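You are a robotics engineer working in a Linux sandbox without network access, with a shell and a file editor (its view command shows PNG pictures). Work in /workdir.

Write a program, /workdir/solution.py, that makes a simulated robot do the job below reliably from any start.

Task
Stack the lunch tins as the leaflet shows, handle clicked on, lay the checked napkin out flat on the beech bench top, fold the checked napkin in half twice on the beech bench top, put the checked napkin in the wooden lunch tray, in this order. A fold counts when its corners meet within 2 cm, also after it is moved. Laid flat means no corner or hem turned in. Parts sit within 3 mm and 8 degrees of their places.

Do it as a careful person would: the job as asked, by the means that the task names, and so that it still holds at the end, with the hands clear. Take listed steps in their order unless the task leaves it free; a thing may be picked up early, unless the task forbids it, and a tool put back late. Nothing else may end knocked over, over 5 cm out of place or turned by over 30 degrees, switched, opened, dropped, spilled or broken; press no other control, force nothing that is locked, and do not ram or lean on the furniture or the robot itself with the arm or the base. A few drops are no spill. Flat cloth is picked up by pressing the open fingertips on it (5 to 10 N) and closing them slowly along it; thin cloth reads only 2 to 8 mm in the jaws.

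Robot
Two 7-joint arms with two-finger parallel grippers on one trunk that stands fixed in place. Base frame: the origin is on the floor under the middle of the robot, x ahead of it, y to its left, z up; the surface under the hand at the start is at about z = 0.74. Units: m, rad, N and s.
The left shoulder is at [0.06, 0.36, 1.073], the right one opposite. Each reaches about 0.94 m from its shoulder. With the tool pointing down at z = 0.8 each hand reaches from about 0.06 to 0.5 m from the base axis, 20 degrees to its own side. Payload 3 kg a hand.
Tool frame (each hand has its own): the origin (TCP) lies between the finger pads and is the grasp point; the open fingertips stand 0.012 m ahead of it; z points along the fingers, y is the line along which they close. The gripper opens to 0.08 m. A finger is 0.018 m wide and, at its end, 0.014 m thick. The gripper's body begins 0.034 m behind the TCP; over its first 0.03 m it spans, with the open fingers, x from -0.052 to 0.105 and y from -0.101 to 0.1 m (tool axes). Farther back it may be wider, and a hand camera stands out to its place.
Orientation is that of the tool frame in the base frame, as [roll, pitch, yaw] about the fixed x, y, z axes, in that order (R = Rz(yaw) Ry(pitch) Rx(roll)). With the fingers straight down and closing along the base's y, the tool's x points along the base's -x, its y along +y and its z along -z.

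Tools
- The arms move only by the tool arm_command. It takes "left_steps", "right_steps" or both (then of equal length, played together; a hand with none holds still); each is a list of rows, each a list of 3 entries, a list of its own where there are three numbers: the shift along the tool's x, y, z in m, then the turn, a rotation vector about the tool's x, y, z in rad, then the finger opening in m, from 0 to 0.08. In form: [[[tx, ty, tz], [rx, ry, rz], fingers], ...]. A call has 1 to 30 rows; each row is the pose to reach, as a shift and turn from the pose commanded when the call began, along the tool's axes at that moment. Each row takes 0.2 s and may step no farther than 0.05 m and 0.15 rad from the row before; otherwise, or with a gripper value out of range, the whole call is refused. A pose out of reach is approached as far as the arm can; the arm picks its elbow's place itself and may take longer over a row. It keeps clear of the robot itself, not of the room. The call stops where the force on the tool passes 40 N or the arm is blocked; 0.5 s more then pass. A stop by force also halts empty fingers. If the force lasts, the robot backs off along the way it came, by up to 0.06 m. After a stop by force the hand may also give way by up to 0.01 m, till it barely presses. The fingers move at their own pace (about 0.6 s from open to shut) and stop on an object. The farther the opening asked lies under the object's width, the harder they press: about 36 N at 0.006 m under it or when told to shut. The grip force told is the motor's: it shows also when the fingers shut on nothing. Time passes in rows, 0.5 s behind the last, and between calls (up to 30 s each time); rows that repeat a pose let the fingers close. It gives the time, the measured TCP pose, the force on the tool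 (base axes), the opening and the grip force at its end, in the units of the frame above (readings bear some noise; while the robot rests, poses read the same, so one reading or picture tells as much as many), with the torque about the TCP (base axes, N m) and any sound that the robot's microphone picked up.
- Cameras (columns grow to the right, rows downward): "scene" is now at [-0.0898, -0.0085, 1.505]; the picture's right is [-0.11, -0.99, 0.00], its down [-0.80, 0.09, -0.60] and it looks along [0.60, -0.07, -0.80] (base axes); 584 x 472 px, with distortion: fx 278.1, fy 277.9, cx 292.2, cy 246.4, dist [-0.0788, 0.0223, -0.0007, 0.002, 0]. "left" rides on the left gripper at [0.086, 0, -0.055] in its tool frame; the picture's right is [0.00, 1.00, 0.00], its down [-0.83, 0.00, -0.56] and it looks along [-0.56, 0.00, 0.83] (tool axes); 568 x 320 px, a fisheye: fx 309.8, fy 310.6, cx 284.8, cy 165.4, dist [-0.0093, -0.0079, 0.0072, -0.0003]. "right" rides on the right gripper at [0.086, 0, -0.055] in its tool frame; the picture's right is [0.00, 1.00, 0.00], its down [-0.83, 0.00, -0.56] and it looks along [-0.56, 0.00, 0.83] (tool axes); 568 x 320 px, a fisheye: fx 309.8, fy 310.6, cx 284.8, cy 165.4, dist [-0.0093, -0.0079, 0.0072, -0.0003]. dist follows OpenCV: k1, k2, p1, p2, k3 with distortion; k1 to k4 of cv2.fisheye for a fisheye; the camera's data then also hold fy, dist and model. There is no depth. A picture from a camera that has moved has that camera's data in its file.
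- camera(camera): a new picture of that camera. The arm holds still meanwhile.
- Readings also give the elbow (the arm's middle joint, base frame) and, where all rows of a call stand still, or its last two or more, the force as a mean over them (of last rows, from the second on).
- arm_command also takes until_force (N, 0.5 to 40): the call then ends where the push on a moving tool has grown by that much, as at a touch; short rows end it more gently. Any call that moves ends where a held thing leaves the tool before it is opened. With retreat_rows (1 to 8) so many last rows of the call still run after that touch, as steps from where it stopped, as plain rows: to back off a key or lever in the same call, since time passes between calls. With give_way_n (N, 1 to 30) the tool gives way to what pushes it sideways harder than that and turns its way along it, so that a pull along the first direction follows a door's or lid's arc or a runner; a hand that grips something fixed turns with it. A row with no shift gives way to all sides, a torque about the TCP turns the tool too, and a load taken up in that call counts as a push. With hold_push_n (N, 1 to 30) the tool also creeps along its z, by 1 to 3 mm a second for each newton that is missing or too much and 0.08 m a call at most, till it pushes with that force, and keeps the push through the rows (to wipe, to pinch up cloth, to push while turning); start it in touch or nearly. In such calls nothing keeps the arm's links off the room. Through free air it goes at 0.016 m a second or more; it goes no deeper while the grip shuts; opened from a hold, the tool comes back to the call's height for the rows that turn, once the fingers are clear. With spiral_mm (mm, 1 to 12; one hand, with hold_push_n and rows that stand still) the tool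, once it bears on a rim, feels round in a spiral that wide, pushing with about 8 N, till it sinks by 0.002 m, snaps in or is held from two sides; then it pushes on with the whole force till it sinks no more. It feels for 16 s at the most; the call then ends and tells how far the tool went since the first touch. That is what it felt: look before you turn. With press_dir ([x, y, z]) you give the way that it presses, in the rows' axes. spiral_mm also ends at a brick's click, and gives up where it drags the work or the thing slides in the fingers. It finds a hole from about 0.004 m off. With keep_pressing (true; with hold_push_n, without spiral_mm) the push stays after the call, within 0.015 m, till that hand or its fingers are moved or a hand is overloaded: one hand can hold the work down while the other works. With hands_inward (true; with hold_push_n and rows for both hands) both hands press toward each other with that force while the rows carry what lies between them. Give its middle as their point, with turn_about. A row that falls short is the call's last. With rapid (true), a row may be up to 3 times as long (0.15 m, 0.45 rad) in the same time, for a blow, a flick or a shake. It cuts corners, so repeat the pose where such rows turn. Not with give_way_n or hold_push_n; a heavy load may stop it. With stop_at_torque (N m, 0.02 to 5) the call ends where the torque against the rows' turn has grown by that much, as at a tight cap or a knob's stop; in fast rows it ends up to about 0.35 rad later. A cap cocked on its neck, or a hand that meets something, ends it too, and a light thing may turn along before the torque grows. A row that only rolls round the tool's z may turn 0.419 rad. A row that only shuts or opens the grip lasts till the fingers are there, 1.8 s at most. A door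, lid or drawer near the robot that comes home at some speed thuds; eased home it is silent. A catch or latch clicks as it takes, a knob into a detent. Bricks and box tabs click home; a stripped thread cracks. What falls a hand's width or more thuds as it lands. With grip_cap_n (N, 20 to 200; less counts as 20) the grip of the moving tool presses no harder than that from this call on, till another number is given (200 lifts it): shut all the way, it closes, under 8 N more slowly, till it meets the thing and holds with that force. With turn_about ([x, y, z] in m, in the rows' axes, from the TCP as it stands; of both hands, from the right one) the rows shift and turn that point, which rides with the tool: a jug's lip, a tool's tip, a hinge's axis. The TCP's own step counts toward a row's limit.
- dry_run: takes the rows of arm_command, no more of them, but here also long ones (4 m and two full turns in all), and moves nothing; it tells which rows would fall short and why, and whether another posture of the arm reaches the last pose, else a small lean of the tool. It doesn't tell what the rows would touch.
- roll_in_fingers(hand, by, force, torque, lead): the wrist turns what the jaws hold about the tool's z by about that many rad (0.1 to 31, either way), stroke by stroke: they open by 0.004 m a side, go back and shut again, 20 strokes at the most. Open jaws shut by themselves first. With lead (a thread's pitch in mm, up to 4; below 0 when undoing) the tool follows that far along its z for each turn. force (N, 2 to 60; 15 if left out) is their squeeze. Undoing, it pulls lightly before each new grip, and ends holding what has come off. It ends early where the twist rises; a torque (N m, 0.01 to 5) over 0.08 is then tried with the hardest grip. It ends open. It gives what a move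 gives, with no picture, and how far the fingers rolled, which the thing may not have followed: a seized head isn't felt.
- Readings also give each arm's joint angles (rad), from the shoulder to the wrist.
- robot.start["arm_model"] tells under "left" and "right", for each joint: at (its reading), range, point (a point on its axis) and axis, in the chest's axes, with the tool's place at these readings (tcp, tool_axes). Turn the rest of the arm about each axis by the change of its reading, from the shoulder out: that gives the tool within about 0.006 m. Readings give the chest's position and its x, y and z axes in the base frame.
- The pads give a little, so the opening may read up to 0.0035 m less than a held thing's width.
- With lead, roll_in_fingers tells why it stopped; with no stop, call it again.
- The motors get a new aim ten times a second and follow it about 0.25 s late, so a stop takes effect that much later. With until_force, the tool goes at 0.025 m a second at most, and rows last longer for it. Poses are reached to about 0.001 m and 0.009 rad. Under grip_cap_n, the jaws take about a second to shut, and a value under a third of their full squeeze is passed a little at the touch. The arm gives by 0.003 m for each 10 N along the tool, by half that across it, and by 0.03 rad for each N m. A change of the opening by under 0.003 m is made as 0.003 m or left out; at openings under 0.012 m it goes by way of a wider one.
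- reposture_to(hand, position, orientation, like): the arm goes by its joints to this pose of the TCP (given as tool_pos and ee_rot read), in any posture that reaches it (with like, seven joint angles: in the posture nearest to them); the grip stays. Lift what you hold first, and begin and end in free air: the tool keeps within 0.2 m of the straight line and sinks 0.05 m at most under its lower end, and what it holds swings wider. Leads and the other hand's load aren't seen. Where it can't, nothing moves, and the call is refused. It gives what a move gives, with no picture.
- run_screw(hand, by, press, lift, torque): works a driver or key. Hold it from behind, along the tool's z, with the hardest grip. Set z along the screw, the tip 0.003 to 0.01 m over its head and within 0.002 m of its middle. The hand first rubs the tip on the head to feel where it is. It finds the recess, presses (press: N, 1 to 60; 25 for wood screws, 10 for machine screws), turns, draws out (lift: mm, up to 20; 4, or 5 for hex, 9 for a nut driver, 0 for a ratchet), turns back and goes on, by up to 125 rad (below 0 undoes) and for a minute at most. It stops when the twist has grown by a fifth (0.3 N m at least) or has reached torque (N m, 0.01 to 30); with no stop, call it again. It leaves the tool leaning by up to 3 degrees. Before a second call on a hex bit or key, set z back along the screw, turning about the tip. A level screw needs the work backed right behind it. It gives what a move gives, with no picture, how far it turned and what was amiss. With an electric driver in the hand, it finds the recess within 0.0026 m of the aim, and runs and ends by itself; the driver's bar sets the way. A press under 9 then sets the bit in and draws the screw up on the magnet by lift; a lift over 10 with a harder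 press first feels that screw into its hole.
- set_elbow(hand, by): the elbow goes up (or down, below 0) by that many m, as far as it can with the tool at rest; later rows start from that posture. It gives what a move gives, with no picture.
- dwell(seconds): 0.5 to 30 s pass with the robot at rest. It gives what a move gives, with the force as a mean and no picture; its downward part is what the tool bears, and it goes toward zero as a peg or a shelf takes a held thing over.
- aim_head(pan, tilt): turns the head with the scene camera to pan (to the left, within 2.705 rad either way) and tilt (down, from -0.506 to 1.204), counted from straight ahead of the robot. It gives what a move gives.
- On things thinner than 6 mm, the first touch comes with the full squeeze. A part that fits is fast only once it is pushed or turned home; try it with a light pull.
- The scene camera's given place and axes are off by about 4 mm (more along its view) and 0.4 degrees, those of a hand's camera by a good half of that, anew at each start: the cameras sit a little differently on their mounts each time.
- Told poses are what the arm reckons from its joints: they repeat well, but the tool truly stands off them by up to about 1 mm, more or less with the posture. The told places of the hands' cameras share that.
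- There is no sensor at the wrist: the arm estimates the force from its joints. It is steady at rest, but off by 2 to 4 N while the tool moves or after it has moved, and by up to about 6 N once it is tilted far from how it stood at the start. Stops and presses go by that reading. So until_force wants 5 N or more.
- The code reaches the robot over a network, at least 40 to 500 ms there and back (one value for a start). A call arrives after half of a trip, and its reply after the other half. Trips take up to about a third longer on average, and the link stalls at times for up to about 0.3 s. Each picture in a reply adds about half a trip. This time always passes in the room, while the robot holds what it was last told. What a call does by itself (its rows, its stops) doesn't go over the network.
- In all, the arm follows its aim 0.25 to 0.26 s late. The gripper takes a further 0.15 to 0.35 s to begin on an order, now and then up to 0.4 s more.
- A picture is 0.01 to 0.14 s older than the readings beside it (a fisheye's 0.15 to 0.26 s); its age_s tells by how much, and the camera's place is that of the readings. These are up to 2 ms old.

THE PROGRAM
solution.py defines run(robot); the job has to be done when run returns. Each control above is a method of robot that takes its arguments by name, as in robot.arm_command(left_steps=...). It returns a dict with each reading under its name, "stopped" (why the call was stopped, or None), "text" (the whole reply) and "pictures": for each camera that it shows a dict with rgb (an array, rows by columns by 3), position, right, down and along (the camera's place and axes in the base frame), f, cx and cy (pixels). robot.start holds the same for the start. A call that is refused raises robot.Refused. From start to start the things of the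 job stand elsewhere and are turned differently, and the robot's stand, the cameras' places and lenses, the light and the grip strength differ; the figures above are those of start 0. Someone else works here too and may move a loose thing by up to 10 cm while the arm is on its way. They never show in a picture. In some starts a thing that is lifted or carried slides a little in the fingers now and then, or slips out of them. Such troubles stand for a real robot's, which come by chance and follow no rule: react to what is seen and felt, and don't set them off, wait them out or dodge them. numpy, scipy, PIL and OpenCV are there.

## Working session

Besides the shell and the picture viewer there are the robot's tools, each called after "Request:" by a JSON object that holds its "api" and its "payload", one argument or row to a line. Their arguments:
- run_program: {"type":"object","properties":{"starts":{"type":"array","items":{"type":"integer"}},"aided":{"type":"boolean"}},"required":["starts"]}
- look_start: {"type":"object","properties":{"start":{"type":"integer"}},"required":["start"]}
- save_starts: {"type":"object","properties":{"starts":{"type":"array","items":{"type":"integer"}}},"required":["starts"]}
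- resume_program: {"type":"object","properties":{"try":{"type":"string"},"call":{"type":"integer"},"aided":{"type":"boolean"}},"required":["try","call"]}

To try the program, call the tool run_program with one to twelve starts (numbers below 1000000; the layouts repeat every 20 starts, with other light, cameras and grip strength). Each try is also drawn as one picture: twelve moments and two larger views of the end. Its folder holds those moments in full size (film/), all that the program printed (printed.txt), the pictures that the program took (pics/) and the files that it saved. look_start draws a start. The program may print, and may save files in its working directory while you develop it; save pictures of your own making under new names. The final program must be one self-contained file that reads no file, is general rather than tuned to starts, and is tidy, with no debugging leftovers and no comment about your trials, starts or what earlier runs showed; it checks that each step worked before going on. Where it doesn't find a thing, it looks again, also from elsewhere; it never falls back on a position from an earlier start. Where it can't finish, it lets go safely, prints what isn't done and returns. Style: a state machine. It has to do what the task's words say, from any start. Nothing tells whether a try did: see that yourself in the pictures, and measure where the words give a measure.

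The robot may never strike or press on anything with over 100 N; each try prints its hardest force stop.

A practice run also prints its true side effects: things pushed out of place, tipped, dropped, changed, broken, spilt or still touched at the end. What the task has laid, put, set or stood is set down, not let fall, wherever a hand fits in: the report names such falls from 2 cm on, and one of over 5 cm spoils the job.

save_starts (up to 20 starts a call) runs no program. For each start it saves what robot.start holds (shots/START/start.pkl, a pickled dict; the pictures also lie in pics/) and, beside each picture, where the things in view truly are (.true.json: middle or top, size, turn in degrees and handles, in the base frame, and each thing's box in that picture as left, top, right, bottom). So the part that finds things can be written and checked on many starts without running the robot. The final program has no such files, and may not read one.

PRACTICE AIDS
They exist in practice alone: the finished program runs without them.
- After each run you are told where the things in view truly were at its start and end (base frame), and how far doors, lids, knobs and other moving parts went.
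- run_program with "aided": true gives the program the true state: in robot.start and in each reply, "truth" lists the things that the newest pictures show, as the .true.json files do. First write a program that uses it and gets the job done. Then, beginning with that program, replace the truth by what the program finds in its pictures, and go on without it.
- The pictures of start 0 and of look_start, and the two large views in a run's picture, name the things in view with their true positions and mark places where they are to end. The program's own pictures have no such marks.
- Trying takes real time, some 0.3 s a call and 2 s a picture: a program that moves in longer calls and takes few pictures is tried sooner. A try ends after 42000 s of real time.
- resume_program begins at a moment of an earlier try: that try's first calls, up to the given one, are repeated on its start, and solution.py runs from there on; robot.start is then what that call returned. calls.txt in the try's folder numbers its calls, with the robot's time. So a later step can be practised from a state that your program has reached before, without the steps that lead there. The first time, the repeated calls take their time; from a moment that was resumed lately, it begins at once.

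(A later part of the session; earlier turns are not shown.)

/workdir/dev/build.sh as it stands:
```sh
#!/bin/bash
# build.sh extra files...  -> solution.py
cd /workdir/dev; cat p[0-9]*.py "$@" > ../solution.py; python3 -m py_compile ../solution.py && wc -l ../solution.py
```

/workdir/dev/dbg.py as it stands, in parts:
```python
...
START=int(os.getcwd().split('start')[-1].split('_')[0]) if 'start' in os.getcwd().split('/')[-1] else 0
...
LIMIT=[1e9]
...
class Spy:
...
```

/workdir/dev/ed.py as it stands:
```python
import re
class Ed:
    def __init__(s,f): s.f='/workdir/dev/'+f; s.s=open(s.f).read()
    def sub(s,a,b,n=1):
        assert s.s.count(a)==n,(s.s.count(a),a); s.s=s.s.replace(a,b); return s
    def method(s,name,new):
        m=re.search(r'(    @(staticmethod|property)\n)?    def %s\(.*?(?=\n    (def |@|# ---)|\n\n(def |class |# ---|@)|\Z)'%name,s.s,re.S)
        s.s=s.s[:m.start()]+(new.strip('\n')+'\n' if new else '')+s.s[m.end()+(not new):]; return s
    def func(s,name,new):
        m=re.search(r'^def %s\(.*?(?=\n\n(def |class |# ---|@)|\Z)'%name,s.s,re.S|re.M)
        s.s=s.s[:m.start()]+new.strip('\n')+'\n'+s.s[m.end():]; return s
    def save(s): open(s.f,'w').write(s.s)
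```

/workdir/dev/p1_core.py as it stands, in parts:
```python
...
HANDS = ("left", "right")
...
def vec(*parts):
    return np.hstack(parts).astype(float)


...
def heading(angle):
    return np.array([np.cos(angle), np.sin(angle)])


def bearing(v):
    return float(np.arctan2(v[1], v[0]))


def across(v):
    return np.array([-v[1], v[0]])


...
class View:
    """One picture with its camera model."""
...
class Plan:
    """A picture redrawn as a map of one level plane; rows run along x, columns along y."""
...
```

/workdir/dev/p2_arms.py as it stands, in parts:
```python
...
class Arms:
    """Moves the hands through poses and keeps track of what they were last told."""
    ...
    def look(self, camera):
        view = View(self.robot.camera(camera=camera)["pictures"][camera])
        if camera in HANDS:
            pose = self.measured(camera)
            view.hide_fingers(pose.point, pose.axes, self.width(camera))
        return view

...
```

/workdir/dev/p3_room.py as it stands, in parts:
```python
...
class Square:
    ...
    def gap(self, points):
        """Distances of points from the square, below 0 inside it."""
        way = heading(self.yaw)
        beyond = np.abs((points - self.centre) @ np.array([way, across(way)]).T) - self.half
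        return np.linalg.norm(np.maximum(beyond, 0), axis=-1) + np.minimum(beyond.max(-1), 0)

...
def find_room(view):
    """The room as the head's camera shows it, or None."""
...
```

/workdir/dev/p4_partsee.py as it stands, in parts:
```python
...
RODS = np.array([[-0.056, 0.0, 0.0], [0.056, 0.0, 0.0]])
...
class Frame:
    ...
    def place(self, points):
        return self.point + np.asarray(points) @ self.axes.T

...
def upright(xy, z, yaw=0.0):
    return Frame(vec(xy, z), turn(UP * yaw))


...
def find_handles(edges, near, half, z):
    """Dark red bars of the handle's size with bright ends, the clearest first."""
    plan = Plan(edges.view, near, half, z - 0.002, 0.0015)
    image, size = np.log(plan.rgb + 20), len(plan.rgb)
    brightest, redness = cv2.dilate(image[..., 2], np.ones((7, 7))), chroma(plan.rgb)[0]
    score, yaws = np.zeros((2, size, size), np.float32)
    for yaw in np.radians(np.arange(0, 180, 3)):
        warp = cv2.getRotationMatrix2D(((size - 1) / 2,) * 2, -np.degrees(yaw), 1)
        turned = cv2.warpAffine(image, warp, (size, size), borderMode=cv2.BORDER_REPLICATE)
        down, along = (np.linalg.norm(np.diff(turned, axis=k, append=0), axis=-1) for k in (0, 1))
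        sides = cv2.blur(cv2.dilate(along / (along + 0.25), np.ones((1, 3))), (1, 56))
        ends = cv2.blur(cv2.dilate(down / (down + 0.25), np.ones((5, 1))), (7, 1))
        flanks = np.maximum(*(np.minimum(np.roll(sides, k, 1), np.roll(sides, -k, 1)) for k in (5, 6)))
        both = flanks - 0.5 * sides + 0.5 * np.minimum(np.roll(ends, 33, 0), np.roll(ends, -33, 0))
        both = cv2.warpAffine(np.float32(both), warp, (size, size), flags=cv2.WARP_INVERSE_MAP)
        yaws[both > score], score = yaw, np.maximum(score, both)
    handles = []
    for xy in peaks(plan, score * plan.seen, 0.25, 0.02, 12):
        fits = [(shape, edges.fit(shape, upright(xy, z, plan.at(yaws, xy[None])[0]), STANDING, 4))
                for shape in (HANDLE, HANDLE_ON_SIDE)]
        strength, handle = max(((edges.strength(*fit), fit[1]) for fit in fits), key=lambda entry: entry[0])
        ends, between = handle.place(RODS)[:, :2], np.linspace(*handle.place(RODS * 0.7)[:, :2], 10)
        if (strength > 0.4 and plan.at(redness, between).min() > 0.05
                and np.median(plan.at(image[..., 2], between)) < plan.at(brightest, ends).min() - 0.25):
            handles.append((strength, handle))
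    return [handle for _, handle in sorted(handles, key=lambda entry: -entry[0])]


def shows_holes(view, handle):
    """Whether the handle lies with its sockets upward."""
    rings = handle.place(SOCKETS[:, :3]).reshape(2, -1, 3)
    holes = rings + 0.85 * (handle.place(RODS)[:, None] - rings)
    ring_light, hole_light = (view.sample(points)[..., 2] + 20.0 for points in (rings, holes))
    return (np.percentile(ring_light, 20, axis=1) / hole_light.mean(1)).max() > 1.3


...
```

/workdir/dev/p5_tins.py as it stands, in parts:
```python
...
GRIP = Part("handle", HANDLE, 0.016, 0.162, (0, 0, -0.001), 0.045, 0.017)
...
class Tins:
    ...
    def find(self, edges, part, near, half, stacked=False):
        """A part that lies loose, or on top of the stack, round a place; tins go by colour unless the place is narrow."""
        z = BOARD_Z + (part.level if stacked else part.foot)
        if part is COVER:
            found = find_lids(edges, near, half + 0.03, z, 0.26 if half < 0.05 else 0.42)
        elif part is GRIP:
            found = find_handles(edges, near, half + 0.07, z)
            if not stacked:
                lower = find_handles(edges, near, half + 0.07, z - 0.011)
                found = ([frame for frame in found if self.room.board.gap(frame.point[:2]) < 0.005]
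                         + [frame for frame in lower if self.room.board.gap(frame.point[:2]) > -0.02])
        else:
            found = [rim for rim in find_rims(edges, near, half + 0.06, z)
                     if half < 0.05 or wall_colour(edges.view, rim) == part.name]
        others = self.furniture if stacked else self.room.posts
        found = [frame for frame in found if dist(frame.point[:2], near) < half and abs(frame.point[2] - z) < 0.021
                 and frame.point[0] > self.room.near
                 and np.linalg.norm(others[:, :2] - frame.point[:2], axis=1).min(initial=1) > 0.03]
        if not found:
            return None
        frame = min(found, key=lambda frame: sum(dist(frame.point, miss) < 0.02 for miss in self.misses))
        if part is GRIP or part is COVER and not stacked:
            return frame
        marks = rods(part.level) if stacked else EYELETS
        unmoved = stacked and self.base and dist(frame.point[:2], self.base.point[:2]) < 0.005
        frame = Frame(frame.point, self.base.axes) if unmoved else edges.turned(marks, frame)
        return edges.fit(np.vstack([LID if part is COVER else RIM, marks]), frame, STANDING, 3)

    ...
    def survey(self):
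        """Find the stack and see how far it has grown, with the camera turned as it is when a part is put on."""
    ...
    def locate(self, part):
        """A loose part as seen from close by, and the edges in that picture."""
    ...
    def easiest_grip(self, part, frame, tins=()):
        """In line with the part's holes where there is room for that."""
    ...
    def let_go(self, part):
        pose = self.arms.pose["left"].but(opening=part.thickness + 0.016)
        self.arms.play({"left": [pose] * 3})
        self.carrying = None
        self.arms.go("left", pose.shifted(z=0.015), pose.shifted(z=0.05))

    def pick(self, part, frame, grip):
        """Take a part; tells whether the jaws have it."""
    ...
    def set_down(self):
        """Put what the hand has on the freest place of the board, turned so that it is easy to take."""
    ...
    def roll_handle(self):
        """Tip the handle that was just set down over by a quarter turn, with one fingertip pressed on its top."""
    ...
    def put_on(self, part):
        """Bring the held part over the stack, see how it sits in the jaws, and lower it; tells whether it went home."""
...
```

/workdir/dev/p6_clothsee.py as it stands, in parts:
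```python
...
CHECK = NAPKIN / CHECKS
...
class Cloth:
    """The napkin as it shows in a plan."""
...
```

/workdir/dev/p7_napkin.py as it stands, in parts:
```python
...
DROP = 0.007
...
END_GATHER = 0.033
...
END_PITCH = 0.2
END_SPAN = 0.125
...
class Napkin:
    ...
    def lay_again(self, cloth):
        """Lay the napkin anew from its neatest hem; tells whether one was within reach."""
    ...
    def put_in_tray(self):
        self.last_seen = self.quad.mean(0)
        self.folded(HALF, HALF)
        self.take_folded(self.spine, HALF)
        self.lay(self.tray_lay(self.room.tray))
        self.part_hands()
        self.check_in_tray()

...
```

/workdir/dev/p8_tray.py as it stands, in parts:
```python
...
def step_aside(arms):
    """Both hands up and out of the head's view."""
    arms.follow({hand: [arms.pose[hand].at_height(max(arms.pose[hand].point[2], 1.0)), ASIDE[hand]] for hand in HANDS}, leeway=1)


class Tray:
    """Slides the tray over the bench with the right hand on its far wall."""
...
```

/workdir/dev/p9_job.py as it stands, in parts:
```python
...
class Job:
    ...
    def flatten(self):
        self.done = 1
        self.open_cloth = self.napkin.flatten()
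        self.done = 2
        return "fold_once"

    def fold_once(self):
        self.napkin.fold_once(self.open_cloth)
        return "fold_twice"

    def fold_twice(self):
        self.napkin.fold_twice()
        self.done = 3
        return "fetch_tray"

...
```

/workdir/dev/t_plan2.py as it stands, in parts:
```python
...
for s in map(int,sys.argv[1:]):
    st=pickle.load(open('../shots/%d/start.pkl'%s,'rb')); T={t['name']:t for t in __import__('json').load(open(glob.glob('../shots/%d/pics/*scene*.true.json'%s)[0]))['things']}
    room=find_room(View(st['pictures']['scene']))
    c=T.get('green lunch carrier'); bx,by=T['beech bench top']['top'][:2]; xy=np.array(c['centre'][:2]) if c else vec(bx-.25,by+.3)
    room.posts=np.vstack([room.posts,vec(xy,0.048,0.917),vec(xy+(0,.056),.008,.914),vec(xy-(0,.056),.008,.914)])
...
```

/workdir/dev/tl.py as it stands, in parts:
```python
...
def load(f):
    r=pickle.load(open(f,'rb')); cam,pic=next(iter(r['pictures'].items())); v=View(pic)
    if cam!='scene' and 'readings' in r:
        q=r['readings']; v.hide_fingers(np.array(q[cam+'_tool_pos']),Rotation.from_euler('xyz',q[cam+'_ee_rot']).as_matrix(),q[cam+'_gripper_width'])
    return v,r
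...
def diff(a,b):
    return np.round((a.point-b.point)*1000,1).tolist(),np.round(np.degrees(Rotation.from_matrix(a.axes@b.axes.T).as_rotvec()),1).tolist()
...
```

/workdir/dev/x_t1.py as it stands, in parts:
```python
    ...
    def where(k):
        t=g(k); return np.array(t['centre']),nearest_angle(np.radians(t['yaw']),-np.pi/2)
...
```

```bash
cd /workdir/dev; python3 - <<'E'
from ed import Ed
e=Ed('p4_partsee.py')
e.sub('''    return [handle for _, handle in sorted(handles, key=lambda entry: -entry[0])]''','''    return handles''')
e.sub('with bright ends, the clearest first."""','with bright ends, each with how clearly it shows."""')
e.save()
e=Ed('p5_tins.py')
e.sub('''            found = find_handles(edges, near, half + 0.07, z)
            if not stacked:
                lower = find_handles(edges, near, half + 0.07, z - 0.011)
                found = ([frame for frame in found if self.room.board.gap(frame.point[:2]) < 0.005]
                         + [frame for frame in lower if self.room.board.gap(frame.point[:2]) > -0.02])
''','''            levels = [(z, -1, 0.005)] + [(z - 0.011, -0.02, 1)] * (not stacked)
            found = [(strength, frame) for level, least, most in levels
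                     for strength, frame in find_handles(edges, near, half + 0.07, level)
                     if stacked or least < self.room.board.gap(frame.point[:2]) < most]
            found = [frame for _, frame in sorted(found, key=lambda entry: -entry[0])]
''')
e.save()
E
cat p6_clothsee.py
```

```text
# ---------------------------------------------------------------- seeing the napkin

NAPKIN = 0.352
CHECKS = 24
CHECK = NAPKIN / CHECKS


@dataclass
class Corner:
    """A point of the napkin's outline; match tells how much the checks there look like one of its own corners."""
    tip: np.ndarray
    inward: np.ndarray
    angle: float
    flaw: float
    match: float = 0.0

    @property
    def grade(self):
        """About 1 for a corner of the napkin that lies flat, below 0.5 for other points."""
        return self.match - 0.8 * abs(self.angle - np.pi / 2) - 40 * max(self.flaw - 0.002, 0)

    def hem(self, side):
        """The direction of the hem that leaves the corner to the left (1) or right (-1) of its middle line."""
        return heading(bearing(self.inward) + side * self.angle / 2)


class Cloth:
    """The napkin as it shows in a plan."""

    def __init__(self, plan):
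        self.plan = plan
        redness, yellowness = chroma(cv2.GaussianBlur(plan.rgb, (0, 0), 0.7))
        self.redness = redness
        self.mask = self._segment(redness, yellowness)
        self.area = self.mask.sum() * plan.cell ** 2
        self.middle = plan.xy[self.mask].mean(0) if self.area else None
        contours, _ = cv2.findContours(self.mask.astype(np.uint8), cv2.RETR_EXTERNAL, cv2.CHAIN_APPROX_NONE)
        self.outline = self._evened(plan.place(contours[0][:, 0, ::-1])) if self.area > 4e-4 else np.zeros((0, 2))
        self.cut = plan.at(plan.grown(~np.pad(plan.seen[1:-1, 1:-1], 1), 0.004), self.outline) > 0
        self.corners = self._corners()

    def _segment(self, redness, yellowness):
        plan = self.plan
        tint = redness - 1.2 * yellowness
        wood = np.percentile(tint[plan.seen], 35) if plan.seen.any() else 0
        red = plan.opened(plan.seen & (tint > wood + 0.55) & (redness > 0.4), 0.0018)
        labels, count = ndimage.label(red)
        sizes = np.bincount(labels.ravel()) * plan.cell ** 2
        squares = red & (sizes < 4 * CHECK ** 2)[labels]
        core = largest_patch(plan.closed(squares, 0.016), squares / sizes[labels])
        if len(np.unique(labels[core & squares])) < 6:
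            return np.zeros_like(core)
        core = largest_patch(plan.closed(red & plan.grown(core, 0.03), 0.014), core)
        paleness = np.minimum(redness, 0.3) - 1.2 * yellowness
        near = plan.grown(core, 1.7 * CHECK)
        around = plan.seen & plan.grown(near, 0.03) & ~near
        white = np.percentile(paleness[core], 25)
        floor = np.percentile(paleness[around], 50) if around.any() else wood
        glare = (plan.rgb[..., 1] > 243) & (redness < 0.06) & ~plan.grown(core, 1.1 * CHECK)
        cloth = plan.seen & near & ~glare & (paleness > white - np.clip(0.42 * (white - floor), 0.06, 0.16))
        cloth = plan.opened(ndimage.binary_fill_holes(cloth | core), 0.003)
        return ndimage.binary_fill_holes(largest_patch(plan.closed(cloth, 0.008), core))

    @staticmethod
    def _evened(outline):
        """The outline with a point every 2 mm."""
        ring = np.vstack([outline, outline[:1]])
        run = np.r_[0, np.cumsum(np.linalg.norm(np.diff(ring, axis=0), axis=1))]
        return np.stack([np.interp(np.arange(0, run[-1], 0.002), run, ring[:, k]) for k in (0, 1)], -1)

    def _corners(self, arm=20):
        """Places where two fairly straight stretches of the outline meet in a point."""
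        ring = self.outline
        if len(ring) < 4 * arm:
            return []
        chord = (np.roll(ring, arm, 0) + np.roll(ring, -arm, 0)) / 2
        sharpness = np.linalg.norm(chord - ring, axis=1) * (self.plan.at(self.mask, (chord + ring) / 2) > 0.5)
        peaks = (sharpness == ndimage.maximum_filter1d(sharpness, arm + 1, mode="wrap")) & (sharpness > 0.014)
        found = []
        for i in np.flatnonzero(peaks):
            if self.cut[(i + np.arange(-arm // 2, arm // 2 + 1)) % len(ring)].any():
                continue
            sides = [ring[(i + way * np.arange(5, arm + 5)) % len(ring)] for way in (-1, 1)]
            lines = [fit_line(side) for side in sides]
            ways = [way * np.sign(way @ (middle - ring[i])) for middle, way in lines]
            tip = crossing(*lines)
            flaw = max(np.abs((side - tip) @ across(way)).max() for side, way in zip(sides, ways))
            if dist(tip, ring[i]) > 0.018:
                tip, flaw = ring[i], flaw + 0.01
            inward = unit(ways[0] + ways[1])
            found.append(Corner(tip, inward, np.arccos(np.clip(ways[0] @ ways[1], -1, 1)), flaw,
                                self._corner_match(tip, inward)))
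        return found

    def _likeness(self, points, u, v):
        """Best correlation, over small shifts, of the picture with the checks at check coordinates u and v."""
        shifts = np.array([[x, y] for x in (-1, 0, 1) for y in (-1, 0, 1)]) * 0.003
        seen = np.minimum(self.plan.at(self.redness, points + shifts[:, None]), 0.8)
        stripes = np.array([((u + i) % 2 < 1) * 1.0 + ((v + j) % 2 < 1) for i in (0, 1) for j in (0, 1)])
        seen, checks = [(m - m.mean(1)[:, None]) / (m.std(1)[:, None] + 1e-6) for m in (seen, stripes ** 2)]
        return (checks @ seen.T / len(u)).max(1)

    def _corner_match(self, tip, inward):
        u, v = np.mgrid[0.25:3:0.5, 0.25:3:0.5].reshape(2, -1)
        ways = [heading(bearing(inward) - np.pi / 4 + twist) for twist in (-0.1, 0, 0.1)]
        return max(self._likeness(tip + CHECK * (np.outer(u, w) + np.outer(v, across(w))), u, v).max() for w in ways)

    def lies_flat_along(self, corner, side):
        """How well the checks show in the strip along one hem of a corner."""
        u, v = np.mgrid[0.25:3.5:0.5, 0.25:2:0.5].reshape(2, -1)
        way = corner.hem(side)
        return self._likeness(corner.tip + CHECK * (np.outer(u, way) - side * np.outer(v, across(way))), u, v).max()

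    def edge_at(self, spot, inward, leeway=0.025):
        """The spot moved along a line onto the outline, or None where the outline does not show there."""
        depth, aside = (self.outline - spot) @ inward, (self.outline - spot) @ across(inward)
        here = (abs(depth) < leeway) & (abs(aside) < 0.012) & ~self.cut
        return spot + inward * np.percentile(depth[here], 20) if here.sum() > 5 else None

    def phase(self, spot, way):
        """How far, as an angle, a spot lies along a way behind the beginning of a red stripe."""
        t, s = np.mgrid[-1.875:2:0.25, -1.75:2:0.5].reshape(2, -1)
        seen = self.plan.at(self.redness, spot + CHECK * (np.outer(t, way) + np.outer(s, across(way))))
        return np.angle(1j * seen @ np.exp(-1j * np.pi * t))

    def bend(self, a, b):
        """How far the outline strays from the straight line between two of its points."""
        i, j = sorted(int(np.argmin(np.linalg.norm(self.outline - p, axis=1))) for p in (a, b))
        stretches = self.outline[i:j + 1], np.vstack([self.outline[j:], self.outline[:i + 1]])
        return np.abs((min(stretches, key=len) - a) @ across(unit(b - a))).max()

    def hems(self):
        """Pairs of the napkin's own corners that have one hem between them, the neatest first."""
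        found = []
        for a, b in combinations([k for k in self.corners if k.grade > 0.35], 2):
            way = unit(b.tip - a.tip)
            same_side = (a.inward @ across(way)) * (b.inward @ across(way)) > 0.2
            if same_side and min(a.inward @ way, -b.inward @ way) > 0.35 and 0.3 < dist(a.tip, b.tip) < 0.37:
                fault = abs(dist(a.tip, b.tip) - NAPKIN) + 0.5 * self.bend(a.tip, b.tip)
                found.append((fault - 0.03 * min(a.grade, b.grade), a, b))
        return [(a, b) for _, a, b in sorted(found, key=lambda entry: entry[0])]

    def quad(self):
        """The corners of the four-sided figure that fits the outline, in order round it, or None."""
        if len(self.outline) < 80 or self.cut.mean() > 0.1:
            return None
        box = cv2.boxPoints(cv2.minAreaRect(self.outline.astype(np.float32))).astype(float)
        lines = []
        for a, b in zip(box, np.roll(box, -1, 0)):
            along = (self.outline - a) @ unit(b - a) / dist(a, b)
            side = self.outline[(abs(along - 0.5) < 0.4) & (abs((self.outline - a) @ across(unit(b - a))) < 0.035)]
            if len(side) < 15:
                return None
            lines.append(fit_line(side))
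        return np.array([crossing(lines[k - 1], lines[k]) for k in range(4)])

    def flatness(self):
        """How well the worst part shows the checks of the open napkin, and how much its worst corner or hem lacks."""
        quad = self.quad()
        if quad is None or self.area < 0.9 * NAPKIN ** 2:
            return 0.0, NAPKIN
        blocks = []
        for i, j in np.mgrid[:CHECKS:4, :CHECKS:4].reshape(2, -1).T:
            u, v = np.mgrid[i + 0.25:i + 4:0.5, j + 0.25:j + 4:0.5].reshape(2, -1)
            s, t = u / CHECKS, v / CHECKS
            blocks.append(self._likeness(np.stack([(1 - s) * (1 - t), s * (1 - t), s * t, (1 - s) * t], -1) @ quad, u, v))
        rim = np.vstack([np.linspace(a, b, 24) for a, b in zip(quad, np.roll(quad, -1, 0))])
        gaps = np.linalg.norm(rim[:, None] - self.outline, axis=-1).min(1)
        return np.min(blocks, 0).max(), gaps.max()
```

```bash
cd /workdir/dev; cat > t_mock.py <<'E'
from tl import *
import tl,time
def log(*a): print(*[np.round(x,3).tolist() if isinstance(x,(np.ndarray,float)) else x for x in a]) if VERB else 0
tl.log=log; VERB=len(sys.argv)>2
class Robot:
    class Refused(Exception): pass
    def __init__(s,start): s.start=start; s.r=dict(start); s.t=0
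    def arm_command(s,left_steps=None,right_steps=None,**k):
        for h,st in (('left',left_steps),('right',right_steps)):
            if not st: continue
            assert len(st)<=30
            p=np.array([[0,0,0]]+[q[0] for q in st]); R=Rotation.from_rotvec([[0,0,0]]+[q[1] for q in st])
            assert np.linalg.norm(np.diff(p,axis=0),axis=1).max()<=0.0501,(h,np.linalg.norm(np.diff(p,axis=0),axis=1).max())
            assert (R[:-1].inv()*R[1:]).magnitude().max()<=0.1501; assert all(0<=q[2]<=0.08 for q in st)
            A=Rotation.from_euler('xyz',s.r[h+'_ee_rot']); s.r[h+'_tool_pos']=s.r[h+'_tool_pos']+A.apply(p[-1]); s.r[h+'_ee_rot']=(A*R[-1]).as_euler('xyz'); s.r[h+'_gripper_width']=max(st[-1][2],0.0026)
            n=len(st)
        assert not(left_steps and right_steps) or len(left_steps)==len(right_steps)
        s.t+=n*.2+.6; s.r.update(stopped=None,text='',t=s.t); return dict(s.r)
class FV:
    clear=None
    def __init__(s,st): s.st=st
    def sample(s,p,image=0):
        if image is None: return np.ones(p.shape[:2])
        c,a,L,W=s.st; u=(p[...,:2]-c)@heading(a)+L/2; v=(p[...,:2]-c)@across(heading(a))+W/2
        k=(u//CHECK%2+v//CHECK%2).astype(int); col=np.array([[235,232,228],[215,140,140],[170,30,35]])[k]
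        return np.where(((u>0)&(u<L)&(v>0)&(v<W))[...,None],col,[215,175,115])
class N(Napkin):
    def glance(s,hand,at,half,cell=0.0012): return Cloth(Plan(FV(s.st),at,half,0.742,cell))
    def draw_out(s,t):
        near,way=super().draw_out(t); s.st=(near+way*0.2,bearing(way)+np.pi/4,.352,.352); return near,way
    def onto_lower_half(s,lay):
        s.st=(lay.middle+0.005,lay.angle+.03,.176,.176); return super().onto_lower_half(lay)
    def lay(s,lay,hands=HANDS):
        super().lay(lay,hands); L=lay.length
        s.st=(lay.middle,lay.angle,.352,.352) if L>.3 else (lay.middle+lay.way*.05,lay.angle+np.pi/4,.33,.33) if L>.2 else (lay.middle,lay.angle,.352,.176) if L>.15 else (lay.middle,lay.angle,.176,.176)
for n in map(int,sys.argv[1].split(',')):
    st=pickle.load(open('../shots/%d/start.pkl'%n,'rb')); rb=Robot(st); arms=Arms(rb); t0=time.time()
    room=find_room(View(st['pictures']['scene'])); T={t['name']:t for t in __import__('json').load(open(glob.glob('../shots/%d/pics/*scene*.true.json'%n)[0]))}
    c=T['green lunch carrier']; b=upright(c['centre'][:2],.752,np.radians(c['yaw']))
    room.posts=np.vstack([room.posts]+[vec(e[:2],.008,.914) for e in b.place(RODS)]+[vec(b.point[:2],.048,.917)])
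    step_aside(arms); k=N(arms,room); room.tray=Tray(arms,room).parking; k.st=(k.site,.3,.15,.2)
    try:
        cl=k.flatten(); a=rb.t; k.lay_again(cl); cl=k.look(); k.fold_once(cl); k.fold_twice(); room.tray=k.berth; k.put_in_tray(); k.let_go()
        print(n,'ok',round(a),round(rb.t),'cpu',round(time.time()-t0))
    except Trouble as e: import traceback; print(n,e,[f.name for f in traceback.extract_tb(e.__traceback__)])
E
python3 t_mock.py 3 v; python3 t_mock.py 10,2,18,6,16
```

```text
Traceback (most recent call last):
  File "/workdir/dev/t_mock.py", line 38, in <module>
    room=find_room(View(st['pictures']['scene'])); T={t['name']:t for t in __import__('json').load(open(glob.glob('../shots/%d/pics/*scene*.true.json'%n)[0]))}
                                                      ~^^^^^^^^
TypeError: string indices must be integers, not 'str'
Traceback (most recent call last):
  File "/workdir/dev/t_mock.py", line 38, in <module>
    room=find_room(View(st['pictures']['scene'])); T={t['name']:t for t in __import__('json').load(open(glob.glob('../shots/%d/pics/*scene*.true.json'%n)[0]))}
                                                      ~^^^^^^^^
TypeError: string indices must be integers, not 'str'
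```

```bash
cd /workdir/dev; python3 - <<'E'
import json,glob
d=json.load(open(glob.glob('../shots/3/pics/*scene*.true.json')[0])); print(list(d)[:10])
E
sed -i "s/%n)\[0\]))}/%n)[0]))['things']}/" t_mock.py; python3 t_mock.py 3 v 2>&1 | tail -30; python3 t_mock.py 10,2,18,6,16 2>&1 | tail
```

```text
['time_s', 'things']
  berth [0.44, -0.385] 0.0 0.02
3 the napkin is not to be seen ['<module>', 'flatten', 'look']
10 the napkin is not to be seen ['<module>', 'flatten', 'look']
2 the napkin is not to be seen ['<module>', 'flatten', 'look']
18 the napkin is not to be seen ['<module>', 'flatten', 'look']
6 the napkin is not to be seen ['<module>', 'flatten', 'look']
16 the napkin is not to be seen ['<module>', 'flatten', 'look']
```

```bash
cd /workdir/dev; sed -i 's/\[215,140,140\]/[220,165,160]/' t_mock.py; python3 t_mock.py 3 v 2>&1 | tail -30; python3 t_mock.py 10,2,18,6,16 2>&1 | tail
```

```text
  berth [0.44, -0.385] 0.0 0.02
flat? 0.233 0.0 0.352 0
  span 0.424
  plan [0.551, -0.088] 80.0 -1 0.022
  plan [0.545, -0.128] 100.199 1 0.024
flat? 0.985 0.993 0.011 4
  plan [0.545, -0.128] 100.199 1.0 0.024
  border left 0.987 0.607
  border right 1.058 0.725
  plan [0.565, -0.128] 148.541 1 0.04
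folded [-0.003, -0.003, -0.002, -0.003] 0.985
  plan [0.525, -0.028] 90.0 1 0.034
  lower [-26.067, 1.998] 1.909 0.175
folded [-0.004, -0.004, -0.003, -0.002] 0.974
folded [-0.004, -0.004, -0.002, -0.002] 0.974
folded [-0.003, -0.003, -0.002, -0.005] 0.974
3 ok 66 188 cpu 3
10 ok 67 189 cpu 6
2 ok 67 193 cpu 12
18 ok 67 190 cpu 10
6 ok 66 188 cpu 3
16 ok 66 190 cpu 4
```

```bash
cd /workdir/dev; cat > x_all.py <<'E'
def tr(a,*ks):
    T=a.robot.truth
    log('     ',*['%s %s %d/%d'%(k,np.int32(np.round(np.array(t['centre'])*1000)).tolist(),t['yaw'],t['tilt']) for k in ks for n,t in T.items() if k in n and 'prep' not in n and (k!='red' or 'red en' in n)])
class HandleJob(Job):
    def stack_tins(s):
        t=s.tins; t.top=0; t.survey(); t.rough={}; part=GRIP
        frame,edges=t.locate(part); tr(s.arms,'handle')
        if not t.pick(part,frame,t.easiest_grip(part,frame)): t.misses.append(frame.point)
        elif not shows_holes(edges.view,frame): t.set_down(); t.roll_handle()
        elif not t.put_on(part): t.set_down()
        else: t.survey(); tr(s.arms,'green','handle'); return 'finish'
        return 'stack_tins'
class TNapkin(Napkin):
    def take_folded(s,way,length):
        super().take_folded(way,length); s.taken()
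    def taken(s): s.arms.look('scene')
    def hoist(s,lay):
        super().hoist(lay)
        if lay.length<0.2: s.arms.look('scene')
class NapJob(Job):
    def stack_tins(s):
        s.tins.survey(); s.robot.cloth=1; s.done=1; s.napkin=TNapkin(s.arms,s.room); return 'park_tray'
def run(robot):
    global ROLL,ROLL_AT,DROP,END_GATHER,END_PITCH,END_SPAN
    if START%20==4:
        ROLL,ROLL_AT=[(1,.021),(-1,.021),(1,.025),(-1,.017)][START//20%4]; LIMIT[0]=150; J=HandleJob
    else:
        k=[3,6,8,10,11,12,16,18].index(START%20); LIMIT[0]=330; J=NapJob
        if k&1: DROP=0.018
        if k&2: END_GATHER=0.045
        if (k^k>>1^k>>2)&1==0: END_PITCH,END_SPAN=0.08,0.138
        log('variant',DROP,END_GATHER,END_PITCH)
    try: J(Spy(robot)).run()
    except Quit: pass
E
./build.sh dbg.py x_all.py
```

```text
1963 ../solution.py
```

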